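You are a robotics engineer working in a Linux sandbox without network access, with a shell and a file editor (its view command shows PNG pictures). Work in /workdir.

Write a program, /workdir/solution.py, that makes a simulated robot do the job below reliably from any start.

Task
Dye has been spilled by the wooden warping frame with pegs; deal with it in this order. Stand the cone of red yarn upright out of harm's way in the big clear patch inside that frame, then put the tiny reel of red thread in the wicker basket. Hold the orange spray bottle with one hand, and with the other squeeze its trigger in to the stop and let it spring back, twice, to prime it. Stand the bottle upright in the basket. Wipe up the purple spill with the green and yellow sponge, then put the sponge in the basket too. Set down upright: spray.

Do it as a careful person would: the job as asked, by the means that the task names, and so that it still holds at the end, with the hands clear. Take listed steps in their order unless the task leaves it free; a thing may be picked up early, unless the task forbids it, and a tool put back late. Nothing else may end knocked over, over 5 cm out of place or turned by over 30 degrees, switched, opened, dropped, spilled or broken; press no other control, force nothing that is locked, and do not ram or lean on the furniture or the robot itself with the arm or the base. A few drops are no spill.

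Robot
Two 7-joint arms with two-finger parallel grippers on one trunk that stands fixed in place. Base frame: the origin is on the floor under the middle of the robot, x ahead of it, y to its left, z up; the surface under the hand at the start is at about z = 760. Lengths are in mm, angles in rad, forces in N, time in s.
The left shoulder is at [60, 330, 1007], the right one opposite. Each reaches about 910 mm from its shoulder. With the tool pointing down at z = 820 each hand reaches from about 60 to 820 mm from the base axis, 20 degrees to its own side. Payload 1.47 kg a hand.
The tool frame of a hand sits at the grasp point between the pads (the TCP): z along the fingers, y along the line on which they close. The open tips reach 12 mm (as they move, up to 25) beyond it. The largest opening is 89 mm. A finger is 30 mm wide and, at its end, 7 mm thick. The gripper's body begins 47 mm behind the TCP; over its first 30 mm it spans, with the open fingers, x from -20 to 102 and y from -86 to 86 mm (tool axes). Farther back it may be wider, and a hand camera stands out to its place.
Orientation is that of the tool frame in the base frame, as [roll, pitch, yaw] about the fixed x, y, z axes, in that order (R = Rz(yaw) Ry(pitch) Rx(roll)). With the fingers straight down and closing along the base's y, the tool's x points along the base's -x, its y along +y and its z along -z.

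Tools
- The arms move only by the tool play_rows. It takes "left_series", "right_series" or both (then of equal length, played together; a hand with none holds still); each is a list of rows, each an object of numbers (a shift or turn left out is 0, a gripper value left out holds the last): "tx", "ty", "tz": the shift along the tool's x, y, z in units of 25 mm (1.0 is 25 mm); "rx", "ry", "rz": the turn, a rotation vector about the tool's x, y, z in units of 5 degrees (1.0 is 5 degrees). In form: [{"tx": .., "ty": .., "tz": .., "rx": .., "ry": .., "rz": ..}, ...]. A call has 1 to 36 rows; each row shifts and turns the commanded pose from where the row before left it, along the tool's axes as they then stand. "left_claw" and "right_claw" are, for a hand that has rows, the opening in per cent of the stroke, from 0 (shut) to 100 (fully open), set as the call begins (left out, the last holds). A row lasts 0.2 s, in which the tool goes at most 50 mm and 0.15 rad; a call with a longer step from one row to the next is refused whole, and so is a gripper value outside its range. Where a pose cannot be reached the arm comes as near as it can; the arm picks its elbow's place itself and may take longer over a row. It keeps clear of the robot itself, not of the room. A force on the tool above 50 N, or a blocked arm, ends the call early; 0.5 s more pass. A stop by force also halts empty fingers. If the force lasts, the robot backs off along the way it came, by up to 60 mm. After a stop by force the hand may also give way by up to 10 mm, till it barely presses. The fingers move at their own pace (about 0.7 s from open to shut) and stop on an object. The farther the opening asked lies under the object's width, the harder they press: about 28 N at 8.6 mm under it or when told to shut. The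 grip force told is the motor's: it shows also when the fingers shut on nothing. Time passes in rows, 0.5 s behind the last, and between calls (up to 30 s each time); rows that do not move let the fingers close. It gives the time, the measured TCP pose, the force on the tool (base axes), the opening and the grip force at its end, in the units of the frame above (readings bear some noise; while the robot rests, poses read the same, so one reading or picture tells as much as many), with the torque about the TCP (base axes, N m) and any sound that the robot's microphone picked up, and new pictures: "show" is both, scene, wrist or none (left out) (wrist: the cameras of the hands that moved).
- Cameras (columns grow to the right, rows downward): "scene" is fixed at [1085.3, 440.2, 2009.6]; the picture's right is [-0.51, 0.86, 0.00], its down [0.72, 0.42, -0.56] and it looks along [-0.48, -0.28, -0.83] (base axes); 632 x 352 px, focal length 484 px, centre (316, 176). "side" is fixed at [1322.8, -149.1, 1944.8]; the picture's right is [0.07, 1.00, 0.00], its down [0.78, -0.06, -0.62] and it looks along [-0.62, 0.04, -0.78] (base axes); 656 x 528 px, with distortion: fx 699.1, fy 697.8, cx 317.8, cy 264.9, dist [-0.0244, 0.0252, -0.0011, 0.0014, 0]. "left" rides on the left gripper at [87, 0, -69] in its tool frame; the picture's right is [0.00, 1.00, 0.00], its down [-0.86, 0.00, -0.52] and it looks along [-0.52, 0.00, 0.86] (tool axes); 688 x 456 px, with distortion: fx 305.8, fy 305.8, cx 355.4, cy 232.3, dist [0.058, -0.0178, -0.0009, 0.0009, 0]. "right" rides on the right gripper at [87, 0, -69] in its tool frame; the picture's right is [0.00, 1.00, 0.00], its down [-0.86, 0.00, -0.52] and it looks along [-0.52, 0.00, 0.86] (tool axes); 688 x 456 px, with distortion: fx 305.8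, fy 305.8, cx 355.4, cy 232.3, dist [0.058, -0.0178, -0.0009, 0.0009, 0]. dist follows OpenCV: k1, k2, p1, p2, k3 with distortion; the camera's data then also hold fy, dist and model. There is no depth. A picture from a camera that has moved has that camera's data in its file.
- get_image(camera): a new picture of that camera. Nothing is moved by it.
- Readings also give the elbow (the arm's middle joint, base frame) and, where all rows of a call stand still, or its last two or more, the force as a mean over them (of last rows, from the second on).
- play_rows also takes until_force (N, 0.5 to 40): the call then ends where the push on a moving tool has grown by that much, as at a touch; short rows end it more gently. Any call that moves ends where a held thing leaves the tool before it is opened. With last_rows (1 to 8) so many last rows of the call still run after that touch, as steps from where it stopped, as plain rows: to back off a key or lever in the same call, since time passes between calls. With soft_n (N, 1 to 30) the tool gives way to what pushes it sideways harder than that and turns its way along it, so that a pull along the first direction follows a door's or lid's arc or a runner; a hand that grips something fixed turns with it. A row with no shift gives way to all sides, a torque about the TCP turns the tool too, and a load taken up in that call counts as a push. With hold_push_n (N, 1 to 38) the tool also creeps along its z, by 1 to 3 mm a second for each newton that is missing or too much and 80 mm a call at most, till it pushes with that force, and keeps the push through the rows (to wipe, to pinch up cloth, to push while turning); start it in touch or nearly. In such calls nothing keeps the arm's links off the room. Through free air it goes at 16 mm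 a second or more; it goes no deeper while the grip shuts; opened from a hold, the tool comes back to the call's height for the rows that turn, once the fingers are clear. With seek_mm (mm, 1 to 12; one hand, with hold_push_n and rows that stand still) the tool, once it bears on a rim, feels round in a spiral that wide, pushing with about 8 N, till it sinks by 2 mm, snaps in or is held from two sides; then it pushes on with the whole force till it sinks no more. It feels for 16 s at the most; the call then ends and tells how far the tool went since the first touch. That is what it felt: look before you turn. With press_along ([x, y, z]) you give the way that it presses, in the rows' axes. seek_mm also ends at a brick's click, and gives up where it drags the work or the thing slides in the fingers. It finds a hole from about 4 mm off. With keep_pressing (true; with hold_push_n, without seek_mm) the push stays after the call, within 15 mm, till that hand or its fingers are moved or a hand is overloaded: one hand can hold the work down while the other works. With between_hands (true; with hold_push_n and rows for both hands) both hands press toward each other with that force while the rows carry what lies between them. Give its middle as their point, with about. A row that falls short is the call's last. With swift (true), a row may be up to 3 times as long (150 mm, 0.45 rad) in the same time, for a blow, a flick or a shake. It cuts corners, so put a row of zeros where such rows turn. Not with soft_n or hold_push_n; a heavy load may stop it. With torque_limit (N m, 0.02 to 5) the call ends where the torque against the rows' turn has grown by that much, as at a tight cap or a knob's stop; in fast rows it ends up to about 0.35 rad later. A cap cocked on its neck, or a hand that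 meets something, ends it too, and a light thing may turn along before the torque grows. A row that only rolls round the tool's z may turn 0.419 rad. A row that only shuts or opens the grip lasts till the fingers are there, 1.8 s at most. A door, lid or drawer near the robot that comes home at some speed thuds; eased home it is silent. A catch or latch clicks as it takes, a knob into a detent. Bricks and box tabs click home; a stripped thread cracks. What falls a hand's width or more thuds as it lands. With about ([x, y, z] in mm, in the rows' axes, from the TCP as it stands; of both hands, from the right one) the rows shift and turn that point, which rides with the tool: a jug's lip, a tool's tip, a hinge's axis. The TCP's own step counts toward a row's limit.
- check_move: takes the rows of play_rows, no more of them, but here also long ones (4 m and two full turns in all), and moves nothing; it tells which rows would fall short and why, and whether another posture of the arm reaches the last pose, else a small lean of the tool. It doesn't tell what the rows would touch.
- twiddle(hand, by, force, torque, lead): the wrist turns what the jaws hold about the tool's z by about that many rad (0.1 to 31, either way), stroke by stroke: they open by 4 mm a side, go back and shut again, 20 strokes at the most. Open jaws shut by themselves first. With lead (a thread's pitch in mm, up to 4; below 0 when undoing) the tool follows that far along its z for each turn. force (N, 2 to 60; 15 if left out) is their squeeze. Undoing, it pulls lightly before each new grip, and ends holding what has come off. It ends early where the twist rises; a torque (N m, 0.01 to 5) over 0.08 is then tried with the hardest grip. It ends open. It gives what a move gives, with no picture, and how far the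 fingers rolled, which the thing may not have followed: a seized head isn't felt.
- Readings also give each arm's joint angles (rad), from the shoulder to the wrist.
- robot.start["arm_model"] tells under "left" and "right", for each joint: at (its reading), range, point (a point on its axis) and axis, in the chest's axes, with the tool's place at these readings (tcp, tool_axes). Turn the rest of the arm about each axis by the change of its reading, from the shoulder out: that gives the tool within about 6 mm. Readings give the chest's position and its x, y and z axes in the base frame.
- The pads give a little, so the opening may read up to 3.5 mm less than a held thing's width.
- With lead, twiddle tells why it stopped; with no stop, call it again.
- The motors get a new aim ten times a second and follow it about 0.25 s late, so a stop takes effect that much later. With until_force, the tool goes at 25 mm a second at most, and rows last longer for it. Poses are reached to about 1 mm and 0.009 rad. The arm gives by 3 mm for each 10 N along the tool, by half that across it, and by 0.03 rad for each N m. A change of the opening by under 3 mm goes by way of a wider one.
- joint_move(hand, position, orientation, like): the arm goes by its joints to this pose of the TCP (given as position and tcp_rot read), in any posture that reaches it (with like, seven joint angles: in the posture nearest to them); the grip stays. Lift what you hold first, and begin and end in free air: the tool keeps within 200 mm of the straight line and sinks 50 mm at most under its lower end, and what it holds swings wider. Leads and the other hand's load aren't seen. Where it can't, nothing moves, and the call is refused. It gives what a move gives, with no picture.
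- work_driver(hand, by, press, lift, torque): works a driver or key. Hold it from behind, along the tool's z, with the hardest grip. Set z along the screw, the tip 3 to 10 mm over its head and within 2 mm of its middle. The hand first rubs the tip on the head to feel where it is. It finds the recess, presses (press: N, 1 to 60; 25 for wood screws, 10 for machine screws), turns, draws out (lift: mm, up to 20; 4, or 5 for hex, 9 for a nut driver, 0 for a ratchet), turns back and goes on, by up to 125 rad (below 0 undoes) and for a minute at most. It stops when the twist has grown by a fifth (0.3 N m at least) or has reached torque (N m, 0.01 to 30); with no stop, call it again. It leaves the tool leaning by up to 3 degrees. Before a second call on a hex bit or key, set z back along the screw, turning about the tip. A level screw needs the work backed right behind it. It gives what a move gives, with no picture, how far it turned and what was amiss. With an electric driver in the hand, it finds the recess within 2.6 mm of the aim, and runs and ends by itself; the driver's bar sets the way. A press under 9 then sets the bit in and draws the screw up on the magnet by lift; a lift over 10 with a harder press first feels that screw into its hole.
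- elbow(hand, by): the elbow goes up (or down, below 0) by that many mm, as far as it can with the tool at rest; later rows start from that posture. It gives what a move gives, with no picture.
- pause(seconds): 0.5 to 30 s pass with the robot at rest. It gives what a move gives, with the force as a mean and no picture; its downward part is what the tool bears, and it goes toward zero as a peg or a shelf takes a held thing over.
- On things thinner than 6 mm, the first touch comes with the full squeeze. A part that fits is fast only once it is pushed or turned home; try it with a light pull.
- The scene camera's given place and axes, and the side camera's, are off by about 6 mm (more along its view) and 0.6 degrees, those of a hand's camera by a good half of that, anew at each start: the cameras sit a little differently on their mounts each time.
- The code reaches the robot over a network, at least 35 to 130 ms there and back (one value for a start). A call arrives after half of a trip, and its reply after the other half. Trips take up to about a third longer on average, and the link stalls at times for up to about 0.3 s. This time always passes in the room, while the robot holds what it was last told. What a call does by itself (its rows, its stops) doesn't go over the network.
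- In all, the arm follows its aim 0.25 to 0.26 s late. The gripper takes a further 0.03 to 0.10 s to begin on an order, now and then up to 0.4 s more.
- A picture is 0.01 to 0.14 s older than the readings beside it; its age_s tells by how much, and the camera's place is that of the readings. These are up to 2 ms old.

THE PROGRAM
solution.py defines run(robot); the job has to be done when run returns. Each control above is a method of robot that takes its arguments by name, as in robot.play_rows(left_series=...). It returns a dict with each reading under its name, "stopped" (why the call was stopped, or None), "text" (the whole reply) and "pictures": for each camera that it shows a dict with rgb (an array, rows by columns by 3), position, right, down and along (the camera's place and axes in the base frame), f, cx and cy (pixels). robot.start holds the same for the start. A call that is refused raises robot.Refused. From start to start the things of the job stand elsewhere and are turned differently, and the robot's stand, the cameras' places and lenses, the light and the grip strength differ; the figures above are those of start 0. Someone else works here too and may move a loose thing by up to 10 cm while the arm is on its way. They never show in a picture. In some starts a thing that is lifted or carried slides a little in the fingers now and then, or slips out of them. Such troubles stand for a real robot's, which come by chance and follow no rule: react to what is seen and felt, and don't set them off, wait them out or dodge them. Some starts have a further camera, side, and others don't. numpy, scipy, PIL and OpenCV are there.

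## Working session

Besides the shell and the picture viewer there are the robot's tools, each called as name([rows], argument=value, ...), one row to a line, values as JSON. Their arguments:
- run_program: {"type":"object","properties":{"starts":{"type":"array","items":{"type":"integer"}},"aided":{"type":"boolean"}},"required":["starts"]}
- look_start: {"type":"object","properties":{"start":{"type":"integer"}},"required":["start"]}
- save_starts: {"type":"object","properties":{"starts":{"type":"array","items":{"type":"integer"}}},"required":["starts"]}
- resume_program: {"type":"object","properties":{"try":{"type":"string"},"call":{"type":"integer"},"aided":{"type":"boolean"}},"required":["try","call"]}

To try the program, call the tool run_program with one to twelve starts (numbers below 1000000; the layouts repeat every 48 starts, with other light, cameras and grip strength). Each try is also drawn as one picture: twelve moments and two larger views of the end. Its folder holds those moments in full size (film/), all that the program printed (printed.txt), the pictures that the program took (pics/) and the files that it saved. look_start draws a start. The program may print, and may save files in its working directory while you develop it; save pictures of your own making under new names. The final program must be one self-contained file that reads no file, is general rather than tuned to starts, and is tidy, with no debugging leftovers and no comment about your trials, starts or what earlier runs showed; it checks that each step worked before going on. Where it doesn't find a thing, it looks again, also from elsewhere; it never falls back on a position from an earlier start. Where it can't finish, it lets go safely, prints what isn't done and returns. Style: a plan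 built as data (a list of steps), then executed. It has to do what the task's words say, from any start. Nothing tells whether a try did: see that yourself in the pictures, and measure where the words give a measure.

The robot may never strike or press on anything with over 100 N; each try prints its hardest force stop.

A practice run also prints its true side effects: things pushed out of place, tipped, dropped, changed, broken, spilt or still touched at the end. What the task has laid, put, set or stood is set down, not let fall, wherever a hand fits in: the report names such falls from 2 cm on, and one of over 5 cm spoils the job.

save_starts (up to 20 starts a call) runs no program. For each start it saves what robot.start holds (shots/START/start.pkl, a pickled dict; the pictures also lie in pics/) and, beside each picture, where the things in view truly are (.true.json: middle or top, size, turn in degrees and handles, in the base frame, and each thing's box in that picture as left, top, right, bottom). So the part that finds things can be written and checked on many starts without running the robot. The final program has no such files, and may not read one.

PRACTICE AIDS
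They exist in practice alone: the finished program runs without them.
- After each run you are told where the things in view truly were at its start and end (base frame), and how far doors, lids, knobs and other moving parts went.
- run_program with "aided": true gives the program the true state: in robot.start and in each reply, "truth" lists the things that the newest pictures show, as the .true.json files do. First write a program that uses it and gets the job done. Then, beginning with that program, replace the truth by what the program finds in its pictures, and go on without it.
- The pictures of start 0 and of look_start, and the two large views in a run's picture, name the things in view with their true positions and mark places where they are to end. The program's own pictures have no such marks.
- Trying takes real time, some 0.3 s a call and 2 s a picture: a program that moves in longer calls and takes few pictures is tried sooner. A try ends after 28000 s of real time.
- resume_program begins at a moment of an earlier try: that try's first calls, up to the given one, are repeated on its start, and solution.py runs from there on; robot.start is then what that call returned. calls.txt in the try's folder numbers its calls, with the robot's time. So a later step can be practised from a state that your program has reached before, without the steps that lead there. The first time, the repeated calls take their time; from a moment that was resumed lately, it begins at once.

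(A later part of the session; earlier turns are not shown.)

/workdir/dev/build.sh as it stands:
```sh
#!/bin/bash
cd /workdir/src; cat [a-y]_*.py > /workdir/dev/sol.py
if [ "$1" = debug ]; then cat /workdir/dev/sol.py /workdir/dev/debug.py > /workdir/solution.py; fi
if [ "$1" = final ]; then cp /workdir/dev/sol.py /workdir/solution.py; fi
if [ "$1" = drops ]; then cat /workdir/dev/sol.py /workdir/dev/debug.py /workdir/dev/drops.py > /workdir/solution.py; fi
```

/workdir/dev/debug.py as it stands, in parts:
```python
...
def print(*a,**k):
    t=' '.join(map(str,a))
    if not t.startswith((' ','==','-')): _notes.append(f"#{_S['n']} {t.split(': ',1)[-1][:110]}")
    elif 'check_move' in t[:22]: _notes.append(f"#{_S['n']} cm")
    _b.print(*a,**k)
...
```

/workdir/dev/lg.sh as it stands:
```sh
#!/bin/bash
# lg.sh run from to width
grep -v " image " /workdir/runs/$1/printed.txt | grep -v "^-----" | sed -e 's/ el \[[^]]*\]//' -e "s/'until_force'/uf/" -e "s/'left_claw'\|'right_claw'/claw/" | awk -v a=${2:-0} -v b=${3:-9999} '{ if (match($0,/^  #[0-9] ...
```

View /workdir/dev/r.png

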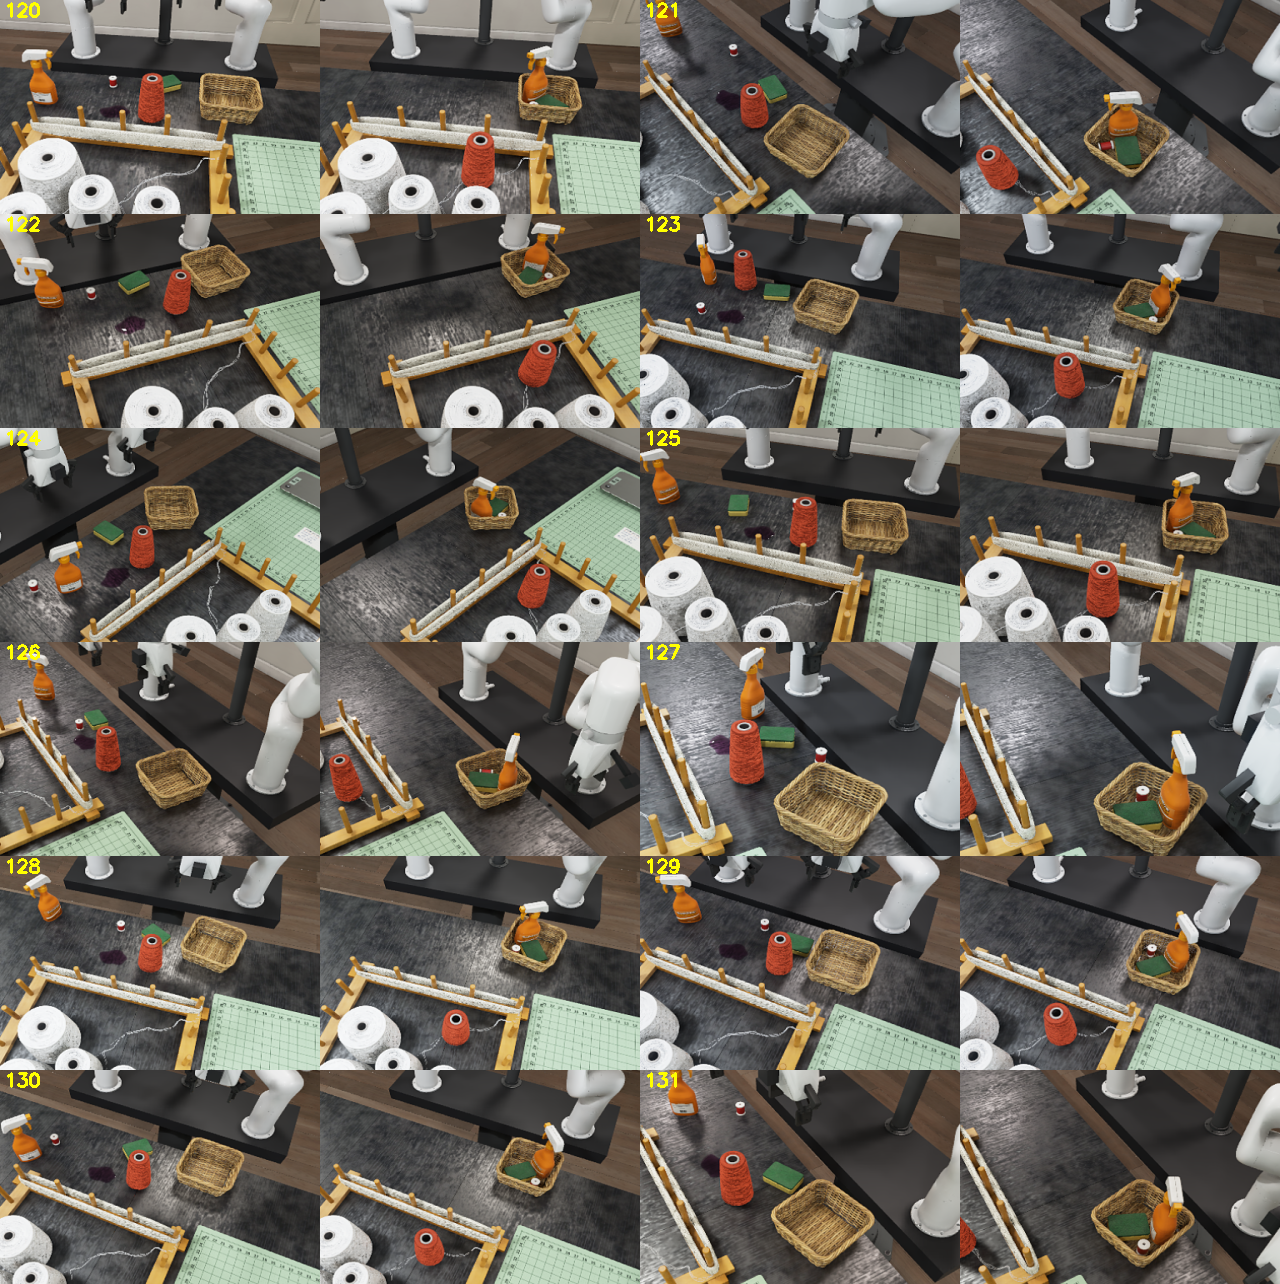

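```bash
cd /workdir; cp solution.py dev/final_026.py; cp -r src dev/src_026; bash dev/build.sh debug; wc -l solution.py
```

```text
1858 solution.py
```

run_program(starts=[128,132,133,134,135,136,137,138,139,140,141,142], aided=true)

```text
start 128: the program ran to its end; ended at 404 s after 206 calls; force stops 0; side effects: none; picture: runs/027_start128/film.png
truly, at the start (base frame, mm): small yarn cone middle [526.0, 26.0, 847.0], turned 103.0 degrees; space inside the warping board top [800.0, 70.0, 760.0], turned -90.0 degrees; thread spool middle [390.0, -122.0, 781.0], turned 112.0 degrees; wicker basket middle [410.0, 216.0, 805.0], turned 167.0 degrees; stain remover spray middle [401.0, -407.0, 872.0], turned 159.0 degrees; stain remover spray trigger middle [429.0, -418.0, 940.0], turned to -0.0 degrees (shut 0.0, open 20.0); basket top [410.0, 216.0, 768.0], turned 167.0 degrees; sponge middle [399.0, 15.0, 776.0]; taut yarn hank middle [676.0, -50.0, 813.0], turned -90.0 degrees
truly, at the end (base frame, mm): small yarn cone middle [798.0, 55.0, 847.0], turned 118.0 degrees; space inside the warping board top [800.0, 70.0, 760.0], turned -90.0 degrees; thread spool middle [440.0, 165.0, 789.0], turned 113.0 degrees; wicker basket middle [410.0, 216.0, 805.0], turned 167.0 degrees; stain remover spray middle [372.0, 185.0, 880.0], turned 123.0 degrees; stain remover spray trigger middle [388.0, 159.0, 948.0], turned to -0.0 degrees (shut 0.0, open 20.0); basket top [410.0, 216.0, 768.0], turned 167.0 degrees; sponge middle [433.0, 230.0, 784.0]
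truly, parts that move: stain remover spray trigger turns from 0 (shut) to 20 (open) degrees: -0 at the start, -0 to 20 on the way, -0 at the end
----------------------------------------------------------------------------------------------------------------------------------------------------------------------------------------------------------------------------------------------------------------------------------------------------------------------------------------------------------------------------------------------------------------------------------------------------------------------------------------------------------------------------------------------------------------------------------------------------------------------------------------------------------------------------------------------------------------------------------------------------------------------------------------------------------------------------------------------------------------------------------------------------------------------------------------------------------------------------------------------------------------------------------------------------------------------------------------------------------------------------------------------------------------------------------------------------------------------------------------------------------------------------------------------------------------------------------------------------------------------------------------------------------------------------------------------------------------------------------------------------------------------------------------------------------------------------------------------------------------------------------------------------------------------------------------------------------------------------------------------------------------------------------------------------------------------------------------------------------------------------------------------------------------------------------------------------------------------------------------------------------------------------------------------------------------------------------------------------------------------------------------------------------------------------------------------------------------------------------------------------------------------------------------------------------------------------------------------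-------------------------------------------------------------------------------------------------------------------------------------------------------------------------------------------------------------------------------
#206 The job is done.

start 132: the program ran to its end; ended at 356 s after 179 calls; force stops 0; side effects: none; picture: runs/027_start132/film.png
truly, at the start (base frame, mm): small yarn cone middle [550.0, 30.0, 847.0], turned -90.0 degrees; space inside the warping board top [800.0, 70.0, 760.0], turned -90.0 degrees; thread spool middle [337.0, -8.0, 781.0], turned 5.0 degrees; wicker basket middle [420.0, 236.0, 805.0], turned -146.0 degrees; stain remover spray middle [399.0, -209.0, 872.0], turned -27.0 degrees; stain remover spray trigger middle [372.0, -195.0, 940.0], turned to -0.0 degrees (shut 0.0, open 20.0); basket top [420.0, 236.0, 768.0], turned -146.0 degrees; sponge middle [427.0, 9.0, 776.0]; taut yarn hank middle [676.0, -50.0, 813.0], turned -90.0 degrees
truly, at the end (base frame, mm): small yarn cone middle [794.0, 98.0, 847.0], turned -91.0 degrees; thread spool middle [405.0, 176.0, 789.0], turned -77.0 degrees; wicker basket middle [416.0, 234.0, 805.0], turned -145.0 degrees; stain remover spray middle [368.0, 248.0, 880.0], turned -101.0 degrees; stain remover spray trigger middle [374.0, 278.0, 948.0], turned to -0.0 degrees (shut 0.0, open 20.0); basket top [416.0, 234.0, 768.0], turned -145.0 degrees; sponge middle [433.0, 231.0, 813.0]
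truly, parts that move: stain remover spray trigger turns from 0 (shut) to 20 (open) degrees: -0 at the start, -0 to 20 on the way, -0 at the end
----------------------------------------------------------------------------------------------------------------------------------------------------------------------------------------------------------------------------------------------------------------------------------------------------------------------------------------------------------------------------------------------------------------------------------------------------------------------------------------------------------------------------------------------------------------------------------------------------------------------------------------------------------------------------------------------------------------------------------------------------------------------------------------------------------------------------------------------------------------------------------------------------------------------------------------------------------------------------------------------------------------------------------------------------------------------------------------------------------------------------------------------------------------------------------------------------------------------------------------------------------------------------------------------------------------------------------------------------------------------------------------------------------------------------------------------------------------------------------------------------------------------------------------------------------------------------------------------------------------------------------------------------------------------------------------------------------------------------------------------------------------------------------------------------------------------------------------------------------------------------------------------------------------------------------------------------------------------------------------------------------------------------------------------------------------------------------------------------------------------------------------------------------------------------------------------------------------------------------------------------------------------------------------------------------------------------------------------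-------------------------------------------------------------------------------------------------------------------------------------------------------------------------------------------------------------------------------
#179 The job is done.

start 133: the program ran to its end; ended at 414 s after 202 calls; force stops 0; side effects: none; picture: runs/027_start133/film.png
truly, at the start (base frame, mm): small yarn cone middle [455.0, 35.0, 847.0], turned 68.0 degrees; space inside the warping board top [750.0, 70.0, 760.0], turned -90.0 degrees; thread spool middle [334.0, -257.0, 781.0], turned 175.0 degrees; wicker basket middle [376.0, 251.0, 805.0], turned 80.0 degrees; stain remover spray middle [469.0, -517.0, 872.0], turned 112.0 degrees; stain remover spray trigger middle [481.0, -545.0, 940.0], turned to -0.0 degrees (shut 0.0, open 20.0); basket top [376.0, 251.0, 768.0], turned 80.0 degrees; sponge middle [311.0, 32.0, 776.0]; taut yarn hank middle [626.0, -50.0, 813.0], turned -90.0 degrees
truly, at the end (base frame, mm): small yarn cone middle [737.0, 47.0, 847.0], turned 68.0 degrees; space inside the warping board top [750.0, 70.0, 760.0], turned -90.0 degrees; thread spool middle [406.0, 203.0, 789.0], turned 180.0 degrees; wicker basket middle [376.0, 251.0, 805.0], turned 80.0 degrees; stain remover spray middle [343.0, 212.0, 880.0], turned 128.0 degrees; stain remover spray trigger middle [362.0, 188.0, 948.0], turned to -0.0 degrees (shut 0.0, open 20.0); basket top [376.0, 251.0, 768.0], turned 80.0 degrees; sponge middle [399.0, 259.0, 784.0]
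truly, parts that move: stain remover spray trigger turns from 0 (shut) to 20 (open) degrees: -0 at the start, -0 to 20 on the way, -0 at the end; yarn scale tare button slides from 0 (shut) to 2 (open) mm: -0 at the start, -0 to -0 on the way, -0 at the end
-----------------------------------------------------------------------------------------------------------------------------------------------------------------------------------------------------------------------------------------------------------------------------------------------------------------------------------------------------------------------------------------------------------------------------------------------------------------------------------------------------------------------------------------------------------------------------------------------------------------------------------------------------------------------------------------------------------------------------------------------------------------------------------------------------------------------------------------------------------------------------------------------------------------------------------------------------------------------------------------------------------------------------------------------------------------------------------------------------------------------------------------------------------------------------------------------------------------------------------------------------------------------------------------------------------------------------------------------------------------------------------------------------------------------------------------------------------------------------------------------------------------------------------------------------------------------------------------------------------------------------------------------------------------------------------------------------------------------------------------------------------------------------------------------------------------------------------------------------------------------------------------------------------------------------------------------------------------------------------------------------------------------------------------------------------------------------------------------------------------------------------------------------------------------------------------------------------------------------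------------------------------------------------------------------------------------------------------------------------------------------------------------------------------------------------------------------------------------------------------------------------------------------------------------------------------------------------
#202 The job is done.

start 134: the program ran to its end; ended at 371 s after 183 calls; force stops 0; side effects: none; picture: runs/027_start134/film.png
truly, at the start (base frame, mm): small yarn cone middle [428.0, 115.0, 847.0], turned -164.0 degrees; space inside the warping board top [700.0, 120.0, 760.0], turned -90.0 degrees; thread spool middle [306.0, -299.0, 781.0], turned -143.0 degrees; wicker basket middle [312.0, 308.0, 805.0], turned 178.0 degrees; stain remover spray middle [314.0, -95.0, 872.0], turned 18.0 degrees; stain remover spray trigger middle [285.0, -104.0, 940.0], turned to -0.0 degrees (shut 0.0, open 20.0); basket top [312.0, 308.0, 768.0], turned 178.0 degrees; sponge middle [294.0, 72.0, 776.0]; taut yarn hank middle [576.0, 0.0, 813.0], turned -90.0 degrees
truly, at the end (base frame, mm): small yarn cone middle [682.0, 99.0, 847.0], turned -119.0 degrees; space inside the warping board top [700.0, 120.0, 760.0], turned -90.0 degrees; thread spool middle [331.0, 253.0, 789.0], turned -76.0 degrees; wicker basket middle [312.0, 308.0, 805.0], turned 178.0 degrees; stain remover spray middle [279.0, 266.0, 880.0], turned 134.0 degrees; stain remover spray trigger middle [301.0, 244.0, 948.0], turned to -0.0 degrees (shut 0.0, open 20.0); basket top [312.0, 308.0, 768.0], turned 178.0 degrees; sponge middle [323.0, 309.0, 816.0]
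truly, parts that move: stain remover spray trigger turns from 0 (shut) to 20 (open) degrees: -0 at the start, -0 to 20 on the way, -0 at the end; yarn scale tare button slides from 0 (shut) to 2 (open) mm: -0 at the start, -0 to -0 on the way, -0 at the end
-----------------------------------------------------------------------------------------------------------------------------------------------------------------------------------------------------------------------------------------------------------------------------------------------------------------------------------------------------------------------------------------------------------------------------------------------------------------------------------------------------------------------------------------------------------------------------------------------------------------------------------------------------------------------------------------------------------------------------------------------------------------------------------------------------------------------------------------------------------------------------------------------------------------------------------------------------------------------------------------------------------------------------------------------------------------------------------------------------------------------------------------------------------------------------------------------------------------------------------------------------------------------------------------------------------------------------------------------------------------------------------------------------------------------------------------------------------------------------------------------------------------------------------------------------------------------------------------------------------------------------------------------------------------------------------------------------------------------------------------------------------------------------------------------------------------------------------------------------------------------------------------------------------------------------------------------------------------------------------------------------------------------------------------------------------------------------------------------------------------------------------------------------------------------------------------------------------------------------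---------------------------------------------------------------------------------------------------------------------------------------------------------------------------------------------------------------------------------------------------------------------------------------------------------------------------------------
#41 cm | #183 The job is done.

start 135: the program ran to its end; ended at 393 s after 189 calls; force stops 0; side effects: none; picture: runs/027_start135/film.png
truly, at the start (base frame, mm): small yarn cone middle [455.0, 16.0, 847.0], turned -160.0 degrees; space inside the warping board top [700.0, 70.0, 760.0], turned -90.0 degrees; thread spool middle [437.0, -226.0, 781.0], turned -65.0 degrees; wicker basket middle [358.0, 215.0, 805.0], turned 11.0 degrees; stain remover spray middle [443.0, -337.0, 872.0], turned 70.0 degrees; stain remover spray trigger middle [432.0, -366.0, 940.0], turned to -0.0 degrees (shut 0.0, open 20.0); basket top [358.0, 215.0, 768.0], turned 11.0 degrees; sponge middle [329.0, -38.0, 776.0]; taut yarn hank middle [576.0, -50.0, 813.0], turned -90.0 degrees; yarn cone middle [786.0, -171.0, 847.0], turned -90.0 degrees
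truly, at the end (base frame, mm): small yarn cone middle [683.0, 48.0, 847.0], turned -146.0 degrees; space inside the warping board top [700.0, 70.0, 760.0], turned -90.0 degrees; thread spool middle [390.0, 265.0, 789.0], turned 21.0 degrees; wicker basket middle [358.0, 215.0, 805.0], turned 11.0 degrees; stain remover spray middle [311.0, 237.0, 880.0], turned 56.0 degrees; stain remover spray trigger middle [294.0, 212.0, 948.0], turned to -0.0 degrees (shut 0.0, open 20.0); basket top [358.0, 215.0, 768.0], turned 11.0 degrees; sponge middle [375.0, 198.0, 784.0]
truly, parts that move: stain remover spray trigger turns from 0 (shut) to 20 (open) degrees: -0 at the start, -0 to 20 on the way, -0 at the end
--------------------------------------------------------------------------------------------------------------------------------------------------------------------------------------------------------------------------------------------------------------------------------------------------------------------------------------------------------------------------------------------------------------------------------------------------------------------------------------------------------------------------------------------------------------------------------------------------------------------------------------------------------------------------------------------------------------------------------------------------------------------------------------------------------------------------------------------------------------------------------------------------------------------------------------------------------------------------------------------------------------------------------------------------------------------------------------------------------------------------------------------------------------------------------------------------------------------------------------------------------------------------------------------------------------------------------------------------------------------------------------------------------------------------------------------------------------------------------------------------------------------------------------------------------------------------------------------------------------------------------------------------------------------------------------------------------------------------------------------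---------------------------------------------------------------------------------------------------------------------------------------------------------------------------------------------------------------------------------------------------------------------------------------------------------------------------------------------------------------------------------------------------------------------------------------------------------------------------------------------------------------------------------------------------------------------------------------------------------------------------------------------------------------------------------------------------------------------------------------------------------------------------------------------------------------------------------
#189 The job is done.

start 136: the program ran to its end; ended at 372 s after 185 calls; force stops 0; side effects: none; picture: runs/027_start136/film.png
truly, at the start (base frame, mm): small yarn cone middle [500.0, 54.0, 847.0], turned -151.0 degrees; space inside the warping board top [750.0, 70.0, 760.0], turned -90.0 degrees; thread spool middle [400.0, -312.0, 781.0], turned 158.0 degrees; wicker basket middle [351.0, 260.0, 805.0], turned -179.0 degrees; stain remover spray middle [480.0, -277.0, 872.0], turned 71.0 degrees; stain remover spray trigger middle [470.0, -306.0, 940.0], turned to -0.0 degrees (shut 0.0, open 20.0); basket top [351.0, 260.0, 768.0], turned -179.0 degrees; sponge middle [327.0, 28.0, 776.0]
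truly, at the end (base frame, mm): small yarn cone middle [752.0, 58.0, 847.0], turned -135.0 degrees; space inside the warping board top [750.0, 70.0, 760.0], turned -90.0 degrees; thread spool middle [395.0, 222.0, 789.0], turned 122.0 degrees; wicker basket middle [351.0, 260.0, 805.0], turned -179.0 degrees; stain remover spray middle [311.0, 227.0, 880.0], turned -43.0 degrees; stain remover spray trigger middle [289.0, 248.0, 948.0], turned to -0.0 degrees (shut 0.0, open 20.0); basket top [351.0, 260.0, 768.0], turned -179.0 degrees; sponge middle [368.0, 279.0, 784.0]
truly, parts that move: stain remover spray trigger turns from 0 (shut) to 20 (open) degrees: -0 at the start, -0 to 20 on the way, -0 at the end; yarn scale tare button slides from 0 (shut) to 2 (open) mm: -0 at the start, -0 to -0 on the way, -0 at the end
---------------------------------------------------------------------------------------------------------------------------------------------------------------------------------------------------------------------------------------------------------------------------------------------------------------------------------------------------------------------------------------------------------------------------------------------------------------------------------------------------------------------------------------------------------------------------------------------------------------------------------------------------------------------------------------------------------------------------------------------------------------------------------------------------------------------------------------------------------------------------------------------------------------------------------------------------------------------------------------------------------------------------------------------------------------------------------------------------------------------------------------------------------------------------------------------------------------------------------------------------------------------------------------------------------------------------------------------------------------------------------------------------------------------------------------------------------------------------------------------------------------------------------------------------------------------------------------------------------------------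--------------------------------------------------------------------------------------------------------------------------------------------------------------------------------------------------------------------------------------------------------------------------------------------------------------------------------------------------------------------------------------------------------------------------------------------------------------------------------------------------------------------------------------------------------------------------------------------------------------------------------------------------------------------------------------------------------------------------------------------------------------------------------------------------------------------------------------------------------------------------------------------------------------------------------------------------------
#185 The job is done.

start 137: the program ran to its end; ended at 393 s after 187 calls; force stops 0; side effects: none; picture: runs/027_start137/film.png
truly, at the start (base frame, mm): small yarn cone middle [525.0, 125.0, 847.0], turned -8.0 degrees; space inside the warping board top [800.0, 120.0, 760.0], turned -90.0 degrees; thread spool middle [462.0, -191.0, 781.0], turned 151.0 degrees; wicker basket middle [388.0, 307.0, 805.0], turned -173.0 degrees; stain remover spray middle [440.0, -316.0, 872.0], turned -178.0 degrees; stain remover spray trigger middle [471.0, -315.0, 940.0], turned to -0.0 degrees (shut 0.0, open 20.0); basket top [388.0, 307.0, 768.0], turned -173.0 degrees; sponge middle [388.0, -41.0, 776.0]; taut yarn hank middle [676.0, 0.0, 813.0], turned -90.0 degrees
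truly, at the end (base frame, mm): small yarn cone middle [792.0, 96.0, 847.0], turned 22.0 degrees; space inside the warping board top [800.0, 120.0, 760.0], turned -90.0 degrees; thread spool middle [351.0, 264.0, 789.0], turned 114.0 degrees; wicker basket middle [384.0, 307.0, 805.0], turned -172.0 degrees; stain remover spray middle [337.0, 326.0, 880.0], turned 51.0 degrees; stain remover spray trigger middle [318.0, 302.0, 948.0], turned to -0.0 degrees (shut 0.0, open 20.0); basket top [384.0, 307.0, 768.0], turned -172.0 degrees; sponge middle [407.0, 290.0, 784.0]
truly, parts that move: stain remover spray trigger turns from 0 (shut) to 20 (open) degrees: -0 at the start, -0 to 20 on the way, -0 at the end
----------------------------------------------------------------------------------------------------------------------------------------------------------------------------------------------------------------------------------------------------------------------------------------------------------------------------------------------------------------------------------------------------------------------------------------------------------------------------------------------------------------------------------------------------------------------------------------------------------------------------------------------------------------------------------------------------------------------------------------------------------------------------------------------------------------------------------------------------------------------------------------------------------------------------------------------------------------------------------------------------------------------------------------------------------------------------------------------------------------------------------------------------------------------------------------------------------------------------------------------------------------------------------------------------------------------------------------------------------------------------------------------------------------------------------------------------------------------------------------------------------------------------------------------------------------------------------------------------------------------------------------------------------------------------------------------------------------------------------------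-------------------------------------------------------------------------------------------------------------------------------------------------------------------------------------------------------------------------------------------------------------------------------------------------------------------------------------------------------------------------------------------------------------------------------------------------------------------------------------------------------------------------------------------------------------------------------------------------------------------------------------------------------------------------------------------------------------------------------------------------------------------------------------------------------------------------------------
#187 The job is done.

start 138: the program ran to its end; ended at 410 s after 201 calls; force stops 0; side effects: none; picture: runs/027_start138/film.png
truly, at the start (base frame, mm): small yarn cone middle [335.0, -167.0, 847.0], turned 124.0 degrees; space inside the warping board top [750.0, 20.0, 760.0], turned -90.0 degrees; thread spool middle [349.0, -257.0, 781.0], turned -173.0 degrees; wicker basket middle [347.0, 199.0, 805.0], turned -168.0 degrees; stain remover spray middle [441.0, -431.0, 872.0], turned 33.0 degrees; stain remover spray trigger middle [415.0, -448.0, 940.0], turned to -0.0 degrees (shut 0.0, open 20.0); basket top [347.0, 199.0, 768.0], turned -168.0 degrees; sponge middle [494.0, 14.0, 776.0]; taut yarn hank middle [626.0, -100.0, 813.0], turned -90.0 degrees; yarn snippet middle [738.0, 5.0, 761.0]; yarn end middle [756.0, 7.0, 770.0]; yarn end middle [762.0, 32.0, 769.0]
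truly, at the end (base frame, mm): small yarn cone middle [742.0, 4.0, 848.0], turned 72.0 degrees; space inside the warping board top [750.0, 20.0, 760.0], turned -90.0 degrees; thread spool middle [379.0, 248.0, 789.0], turned 94.0 degrees; wicker basket middle [347.0, 201.0, 805.0], turned -168.0 degrees; stain remover spray middle [314.0, 238.0, 880.0], turned -123.0 degrees; stain remover spray trigger middle [331.0, 264.0, 948.0], turned to -0.0 degrees (shut 0.0, open 20.0); basket top [347.0, 201.0, 768.0], turned -168.0 degrees; sponge middle [370.0, 188.0, 784.0]
truly, parts that move: stain remover spray trigger turns from 0 (shut) to 20 (open) degrees: -0 at the start, -0 to 20 on the way, -0 at the end
-----------------------------------------------------------------------------------------------------------------------------------------------------------------------------------------------------------------------------------------------------------------------------------------------------------------------------------------------------------------------------------------------------------------------------------------------------------------------------------------------------------------------------------------------------------------------------------------------------------------------------------------------------------------------------------------------------------------------------------------------------------------------------------------------------------------------------------------------------------------------------------------------------------------------------------------------------------------------------------------------------------------------------------------------------------------------------------------------------------------------------------------------------------------------------------------------------------------------------------------------------------------------------------------------------------------------------------------------------------------------------------------------------------------------------------------------------------------------------------------------------------------------------------------------------------------------------------------------------------------------------------------------------------------------------------------------------------------------------------------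------------------------------------------------------------------------------------------------------------------------------------------------------------------------------------------------------------------------------------------------------------------------------------------------------------------------------------------------------------------------------------------------------------------------------------------------------------------------------------------------------------------------------------------------------------------------------------------------------------------------------------------------------------------------------------------------------------------------------------------------------------------------------
#30 the cone of red yarn slipped out of the fingers | #201 The job is done.

start 139: the program ran to its end; ended at 401 s after 192 calls; force stops 0; side effects: none; picture: runs/027_start139/film.png
truly, at the start (base frame, mm): small yarn cone middle [407.0, 5.0, 847.0], turned -115.0 degrees; space inside the warping board top [700.0, 70.0, 760.0], turned -90.0 degrees; thread spool middle [319.0, -173.0, 781.0], turned -173.0 degrees; wicker basket middle [347.0, 201.0, 805.0], turned 5.0 degrees; stain remover spray middle [404.0, -322.0, 872.0], turned 66.0 degrees; stain remover spray trigger middle [391.0, -350.0, 940.0], turned to -0.0 degrees (shut 0.0, open 20.0); basket top [347.0, 201.0, 768.0], turned 5.0 degrees; sponge middle [250.0, -170.0, 776.0]; taut yarn hank middle [576.0, -50.0, 813.0], turned -90.0 degrees
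truly, at the end (base frame, mm): small yarn cone middle [690.0, 54.0, 848.0], turned -115.0 degrees; space inside the warping board top [700.0, 70.0, 760.0], turned -90.0 degrees; thread spool middle [383.0, 244.0, 789.0], turned -120.0 degrees; wicker basket middle [347.0, 201.0, 805.0], turned 5.0 degrees; stain remover spray middle [313.0, 237.0, 880.0], turned -130.0 degrees; stain remover spray trigger middle [333.0, 260.0, 948.0], turned to -0.0 degrees (shut 0.0, open 20.0); basket top [347.0, 201.0, 768.0], turned 5.0 degrees; sponge middle [366.0, 183.0, 784.0]; yarn scale tare button middle [544.0, 705.0, 781.0], slid to -0.0 (shut 0.0, open 2.0)
truly, parts that move: stain remover spray trigger turns from 0 (shut) to 20 (open) degrees: -0 at the start, -0 to 20 on the way, -0 at the end; yarn scale tare button slides from 0 (shut) to 2 (open) mm: -0 at the start, -0 to -0 on the way, -0 at the end
---------------------------------------------------------------------------------------------------------------------------------------------------------------------------------------------------------------------------------------------------------------------------------------------------------------------------------------------------------------------------------------------------------------------------------------------------------------------------------------------------------------------------------------------------------------------------------------------------------------------------------------------------------------------------------------------------------------------------------------------------------------------------------------------------------------------------------------------------------------------------------------------------------------------------------------------------------------------------------------------------------------------------------------------------------------------------------------------------------------------------------------------------------------------------------------------------------------------------------------------------------------------------------------------------------------------------------------------------------------------------------------------------------------------------------------------------------------------------------------------------------------------------------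--------------------------------------------------------------------------------------------------------------------------------------------------------------------------------------------------------------------------------------------------------------------------------------------------------------------------------------------------------------------------------------------------------------------------------------------------------------------------------------------------------------------------------------------------------------------------------------------------------------------------------------------------------------------------------------------------------------------------------------------------------------------------------------------------------------------------------------------------------------------------------------------------------------------------------------------------------------------------------------------------------------------------------------------
#192 The job is done.

start 140: the program ran to its end; ended at 375 s after 182 calls; force stops 0; side effects: none; picture: runs/027_start140/film.png
truly, at the start (base frame, mm): small yarn cone middle [474.0, 5.0, 847.0], turned 111.0 degrees; space inside the warping board top [750.0, 70.0, 760.0], turned -90.0 degrees; thread spool middle [302.0, -131.0, 781.0], turned 47.0 degrees; wicker basket middle [350.0, 216.0, 805.0], turned -6.0 degrees; stain remover spray middle [418.0, -435.0, 872.0], turned -111.0 degrees; stain remover spray trigger middle [429.0, -406.0, 940.0], turned to -0.0 degrees (shut 0.0, open 20.0); basket top [350.0, 216.0, 768.0], turned -6.0 degrees; sponge middle [323.0, 41.0, 776.0]; taut yarn hank middle [626.0, -50.0, 813.0], turned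 -90.0 degrees
truly, at the end (base frame, mm): small yarn cone middle [734.0, 48.0, 848.0], turned 125.0 degrees; space inside the warping board top [750.0, 70.0, 760.0], turned -90.0 degrees; thread spool middle [303.0, 181.0, 789.0], turned -35.0 degrees; wicker basket middle [349.0, 216.0, 805.0], turned -6.0 degrees; stain remover spray middle [322.0, 262.0, 880.0], turned -142.0 degrees; stain remover spray trigger middle [347.0, 281.0, 948.0], turned to -0.0 degrees (shut 0.0, open 20.0); basket top [349.0, 216.0, 768.0], turned -6.0 degrees; sponge middle [359.0, 197.0, 784.0]; yarn scale tare button middle [594.0, 705.0, 781.0], slid to -0.0 (shut 0.0, open 2.0)
truly, parts that move: stain remover spray trigger turns from 0 (shut) to 20 (open) degrees: -0 at the start, -0 to 20 on the way, -0 at the end; yarn scale tare button slides from 0 (shut) to 2 (open) mm: -0 at the start, -0 to -0 on the way, -0 at the end
------------------------------------------------------------------------------------------------------------------------------------------------------------------------------------------------------------------------------------------------------------------------------------------------------------------------------------------------------------------------------------------------------------------------------------------------------------------------------------------------------------------------------------------------------------------------------------------------------------------------------------------------------------------------------------------------------------------------------------------------------------------------------------------------------------------------------------------------------------------------------------------------------------------------------------------------------------------------------------------------------------------------------------------------------------------------------------------------------------------------------------------------------------------------------------------------------------------------------------------------------------------------------------------------------------------------------------------------------------------------------------------------------------------------------------------------------------------------------------------------------------------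-----------------------------------------------------------------------------------------------------------------------------------------------------------------------------------------------------------------------------------------------------------------------------------------------------------------------------------------------------------------------------------------------------------------------------------------------------------------------------------------------------------------------------------------------------------------------------------------------------------------------------------------------------------------------------------------------------------------------------------------------------------------------------------------------------------------------------------------------------------------------------------------------------------------------------------------------------------------------------------------------------------------------------------------------------------
#182 The job is done.

start 141: the program ran to its end; ended at 424 s after 230 calls; force stops 0; side effects: none; picture: runs/027_start141/film.png
truly, at the start (base frame, mm): small yarn cone middle [499.0, 102.0, 847.0], turned -32.0 degrees; space inside the warping board top [800.0, 120.0, 760.0], turned -90.0 degrees; thread spool middle [459.0, -124.0, 781.0], turned 9.0 degrees; wicker basket middle [392.0, 309.0, 805.0], turned 167.0 degrees; stain remover spray middle [374.0, -283.0, 872.0], turned 6.0 degrees; stain remover spray trigger middle [344.0, -286.0, 940.0], turned to -0.0 degrees (shut 0.0, open 20.0); basket top [392.0, 309.0, 768.0], turned 167.0 degrees; sponge middle [351.0, 57.0, 776.0]; taut yarn hank middle [676.0, 0.0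, 813.0], turned -90.0 degrees
truly, at the end (base frame, mm): small yarn cone middle [777.0, 102.0, 847.0], turned -18.0 degrees; space inside the warping board top [800.0, 120.0, 760.0], turned -90.0 degrees; thread spool middle [420.0, 262.0, 789.0], turned -3.0 degrees; wicker basket middle [392.0, 309.0, 805.0], turned 167.0 degrees; stain remover spray middle [355.0, 274.0, 880.0], turned 122.0 degrees; stain remover spray trigger middle [372.0, 248.0, 948.0], turned to -0.0 degrees (shut 0.0, open 20.0); basket top [392.0, 309.0, 768.0], turned 167.0 degrees; sponge middle [413.0, 321.0, 784.0]
truly, parts that move: stain remover spray trigger turns from 0 (shut) to 20 (open) degrees: -0 at the start, -0 to 20 on the way, -0 at the end
---------------------------------------------------------------------------------------------------------------------------------------------------------------------------------------------------------------------------------------------------------------------------------------------------------------------------------------------------------------------------------------------------------------------------------------------------------------------------------------------------------------------------------------------------------------------------------------------------------------------------------------------------------------------------------------------------------------------------------------------------------------------------------------------------------------------------------------------------------------------------------------------------------------------------------------------------------------------------------------------------------------------------------------------------------------------------------------------------------------------------------------------------------------------------------------------------------------------------------------------------------------------------------------------------------------------------------------------------------------------------------------------------------------------------------------------------------------------------------------------------------------------------------------------------------------------------------------------------------------------------------------------------------------------------------------------------------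---------------------------------------------------------------------------------------------------------------------------------------------------------------------------------------------------------------------------------------------------------------------------------------------------------------------------------------------------------------------------------------------------------------------------------------------------------------------------------------------------------------------------------------------------------------------------------------------------------------------------------------------------------------------------------------------------------------------------------------------------------------------------------------------------------------
#118 the spray bottle touched something on its way | #230 The job is done.

start 142: the program ran to its end; ended at 345 s after 165 calls; force stops 0; side effects: none; picture: runs/027_start142/film.png
truly, at the start (base frame, mm): small yarn cone middle [457.0, 99.0, 847.0], turned -129.0 degrees; space inside the warping board top [700.0, 120.0, 760.0], turned -90.0 degrees; thread spool middle [327.0, -218.0, 781.0], turned 63.0 degrees; wicker basket middle [310.0, 306.0, 805.0], turned 161.0 degrees; stain remover spray middle [318.0, -120.0, 872.0], turned 167.0 degrees; stain remover spray trigger middle [348.0, -127.0, 940.0], turned to -0.0 degrees (shut 0.0, open 20.0); basket top [310.0, 306.0, 768.0], turned 161.0 degrees; sponge middle [313.0, 83.0, 776.0]; taut yarn hank middle [576.0, 0.0, 813.0], turned -90.0 degrees
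truly, at the end (base frame, mm): small yarn cone middle [684.0, 103.0, 847.0], turned -114.0 degrees; space inside the warping board top [700.0, 120.0, 760.0], turned -90.0 degrees; thread spool middle [329.0, 263.0, 789.0], turned -16.0 degrees; wicker basket middle [310.0, 306.0, 805.0], turned 161.0 degrees; stain remover spray middle [268.0, 277.0, 880.0], turned 117.0 degrees; stain remover spray trigger middle [282.0, 249.0, 948.0], turned to -0.0 degrees (shut 0.0, open 20.0); basket top [310.0, 306.0, 768.0], turned 161.0 degrees; sponge middle [332.0, 320.0, 784.0]; yarn scale tare button middle [544.0, 755.0, 781.0], slid to -0.0 (shut 0.0, open 2.0)
truly, parts that move: stain remover spray trigger turns from 0 (shut) to 20 (open) degrees: -0 at the start, -0 to 20 on the way, -0 at the end; yarn scale tare button slides from 0 (shut) to 2 (open) mm: -0 at the start, -0 to -0 on the way, -0 at the end
-----------------------------------------------------------------------------------------------------------------------------------------------------------------------------------------------------------------------------------------------------------------------------------------------------------------------------------------------------------------------------------------------------------------------------------------------------------------------------------------------------------------------------------------------------------------------------------------------------------------------------------------------------------------------------------------------------------------------------------------------------------------------------------------------------------------------------------------------------------------------------------------------------------------------------------------------------------------------------------------------------------------------------------------------------------------------------------------------------------------------------------------------------------------------------------------------------------------------------------------------------------------------------------------------------------------------------------------------------------------------------------------------------------------------------------------------------------------------------------------------------------------------------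------------------------------------------------------------------------------------------------------------------------------------------------------------------------------------------------------------------------------------------------------------------------------------------------------------------------------------------------------------------------------------------------------------------------------------------------------------------------------------------------------------------------------------------------------------------------------------------------------------------------------------------------------------------------------------------------------------------------------------------------------------------------------------------------------------------------------------------------------------------------------------------------------------------------------------------------------------------------------------------------------------------------------------------------
#165 The job is done.
```

```bash
cd /workdir/dev; ./lg.sh 027_start132 158 180 200; echo; ./lg.sh 027_start134 160 183 200; python3 - <<'E'
import glob,cv2,numpy as np
t=[]
for r in ('027_start132','027_start134'):
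    f=sorted(glob.glob(f'/workdir/runs/{r}/pics/*left.png'))
    f2=sorted(glob.glob(f'/workdir/runs/{r}/pics/*.png'))
    print(f2[-8:])
    t.append(np.hstack([cv2.resize(cv2.imread(x),(516,342)) for x in (f2[-5],f2[-1])]))
cv2.imwrite('r.png',np.vstack(t))
E
```

```text
 #158 t=322 l 2r {claw: 50.6} at [450,232,822] tilt 2 w 46.5 g 6 F [-0.1,-0.9,1.3] [fingers <leave] 
 #159 t=323 l 2r {claw: 88.8} at [450,232,822] tilt 2 w 78.4 g 0 F [0.6,0.8,-0.3] [fingers <leave] 
 #160 t=325 l 8r at [449,231,885] tilt 2 w 78.4 g 0 F [0.0,-0.5,-0.5] [move <leave] 
 #162 t=328 l 13r {uf: 8.0} at [450,232,821] tilt 2 w 78.4 g 0 F [-0.6,-0.2,-0.3] [move <leave] 
 #163 t=329 l 2r {claw: 50.6} at [450,231,822] tilt 2 w 46.5 g 6 F [0.9,0.5,2.3] [fingers <leave] 
 #164 t=331 l 2r {claw: 88.8} at [450,231,822] tilt 2 w 78.5 g 0 F [-0.6,-0.7,0.3] [fingers <leave] 
 #165 t=333 l 8r at [450,233,886] tilt 2 w 78.5 g 0 F [0.9,-0.9,0.6] [move <leave] 
 #167 t=336 l 14r {uf: 8.0} at [449,231,822] tilt 2 w 78.5 g 0 F [-0.4,-0.3,0.1] [move <leave] 
 #168 t=338 l 2r {claw: 50.6} at [449,231,822] tilt 2 w 46.7 g 5 F [0.4,-1.4,2.4] [fingers <leave] 
 #169 t=339 l 2r {claw: 88.8} at [449,231,821] tilt 2 w 78.8 g 0 F [-0.1,1.2,-0.3] [fingers <leave] 
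 #170 t=343 l 14r at [447,231,1029] tilt 2 w 78.8 g 0 F [-0.4,-0.4,-0.4] [move <back_off] 
 look ('left',) 0.3s: bottle[373,247,880] e[5,-1,0] a6; basket[419,233,804] e[3,-1,0] a-1; sponge[432,227,784] e[-1,-4,-29] a8; reel[409,177,790] e[4,1,0] 
 done cpu 4s dye 0 patch [795,95,760]
== see that all is still in place
 #172 t=347 l 15r at [349,510,1099] tilt 0 w 78.8 g 0 F [0.5,-0.2,0.3] [move <travel] 
 look ('scene','left','right') 0.8s: cone[797,96,847] e[3,-2,0]; bottle[373,247,880] e[5,-1,0] a6; basket[419,233,804] e[3,-1,0] a-1; sponge[410,203,784] e[-23,-28,-29] a2 
 #177 t=352 l 17r at [384,242,1021] tilt 15 w 78.8 g 0 F [0.7,0.7,0.1] [move <travel] 
 look ('left',) 0.3s: bottle[371,244,880] e[3,-4,0] a0; basket[418,232,804] e[2,-2,0] a-0; sponge[429,230,784] e[-4,-1,-29] a1; reel[408,175,790] e[3,-1,0] 
 done cpu 1s dye 0 patch [795,95,760]
 #179 t=356 l 17r at [350,509,1101] tilt 0 w 78.8 g 0 F [0.0,0.4,-0.4] [move <travel] 
The job is done.
#179 The job is done.

 #161 t=336 l 13r {uf: 8.0} at [340,320,830] tilt 8 w 84.0 g 0 F [0.8,0.7,-0.1] [move <leave] 
 #162 t=338 l 2r {claw: 50.6} at [340,320,830] tilt 8 w 46.4 g 4 F [0.2,-0.7,2.0] [fingers <leave] 
 #163 t=339 l 2r {claw: 94.4} at [340,320,830] tilt 8 w 84.3 g 0 F [0.3,0.7,0.2] [fingers <leave] 
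 #164 t=341 l 8r at [340,320,893] tilt 8 w 84.3 g 0 F [0.4,-0.1,-0.2] [move <leave] 
 #166 t=345 l 13r {uf: 8.0} at [340,320,829] tilt 8 w 84.3 g 0 F [0.2,0.7,-0.1] [move <leave] 
 #167 t=346 l 2r {claw: 50.6} at [340,320,830] tilt 8 w 46.8 g 4 F [0.6,0.4,2.1] [fingers <leave] 
 #168 t=348 l 2r {claw: 94.4} at [340,320,830] tilt 8 w 84.1 g 0 F [0.7,0.4,0.3] [fingers <leave] 
 #169 t=350 l 8r at [341,320,893] tilt 8 w 84.1 g 0 F [0.7,-0.2,-0.1] [move <leave] 
 #171 t=353 l 13r {uf: 8.0} at [341,320,830] tilt 8 w 84.1 g 0 F [-0.1,0.2,-0.6] [move <leave] 
 #172 t=354 l 2r {claw: 50.6} at [341,320,830] tilt 8 w 46.3 g 4 F [1.5,1.2,2.0] [fingers <leave] 
 #173 t=356 l 2r {claw: 94.4} at [341,320,829] tilt 8 w 84.4 g 0 F [0.4,0.3,-0.4] [fingers <leave] 
 #174 t=359 l 14r at [338,321,1029] tilt 8 w 84.4 g 0 F [-0.5,0.1,0.1] [move <back_off] 
 look ('left',) 0.3s: bottle[280,264,880] e[1,-2,0] a3; basket[316,312,804] e[4,4,0] a1; sponge[318,308,784] e[-5,-1,-32] a-2; reel[335,255,790] e[4,2,0] 
 done cpu 6s dye 0 patch [691,99,760]
== see that all is still in place
 #176 t=362 l 11r at [350,509,1101] tilt 0 w 84.4 g 0 F [0.7,-0.4,0.0] [move <travel] 
 look ('scene','left','right') 0.7s: cone[682,98,847] e[0,-1,0]; bottle[280,264,880] e[1,-2,0] a3; basket[316,312,804] e[4,4,0] a1; sponge[329,296,784] e[6,-13,-32] a25 
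 #181 t=367 l 15r at [357,308,1042] tilt 0 w 84.4 g 0 F [0.5,0.1,-0.1] [move <travel] 
 look ('left',) 0.3s: bottle[280,264,880] e[1,-2,0] a3; basket[317,308,804] e[5,0,0] a1; sponge[316,314,784] e[-7,5,-32] a-22; reel[335,253,790] e[4,0,0] 
 done cpu 1s dye 0 patch [691,99,760]
 #183 t=371 l 15r at [351,509,1101] tilt 0 w 84.4 g 0 F [0.2,0.3,-0.3] [move <travel] 
The job is done.
#41 cm | #183 The job is done.
['/workdir/runs/027_start132/pics/184_left.png', '/workdir/runs/027_start132/pics/189_left.png', '/workdir/runs/027_start132/pics/195_left.png', '/workdir/runs/027_start132/pics/200_left.png', '/workdir/runs/027_start132/pics/202_scene.png', '/workdir/runs/027_start132/pics/203_left.png', '/workdir/runs/027_start132/pics/204_right.png', '/workdir/runs/027_start132/pics/207_left.png']
['/workdir/runs/027_start134/pics/187_left.png', '/workdir/runs/027_start134/pics/192_left.png', '/workdir/runs/027_start134/pics/198_left.png', '/workdir/runs/027_start134/pics/203_left.png', '/workdir/runs/027_start134/pics/205_scene.png', '/workdir/runs/027_start134/pics/206_left.png', '/workdir/runs/027_start134/pics/207_right.png', '/workdir/runs/027_start134/pics/210_left.png']
```

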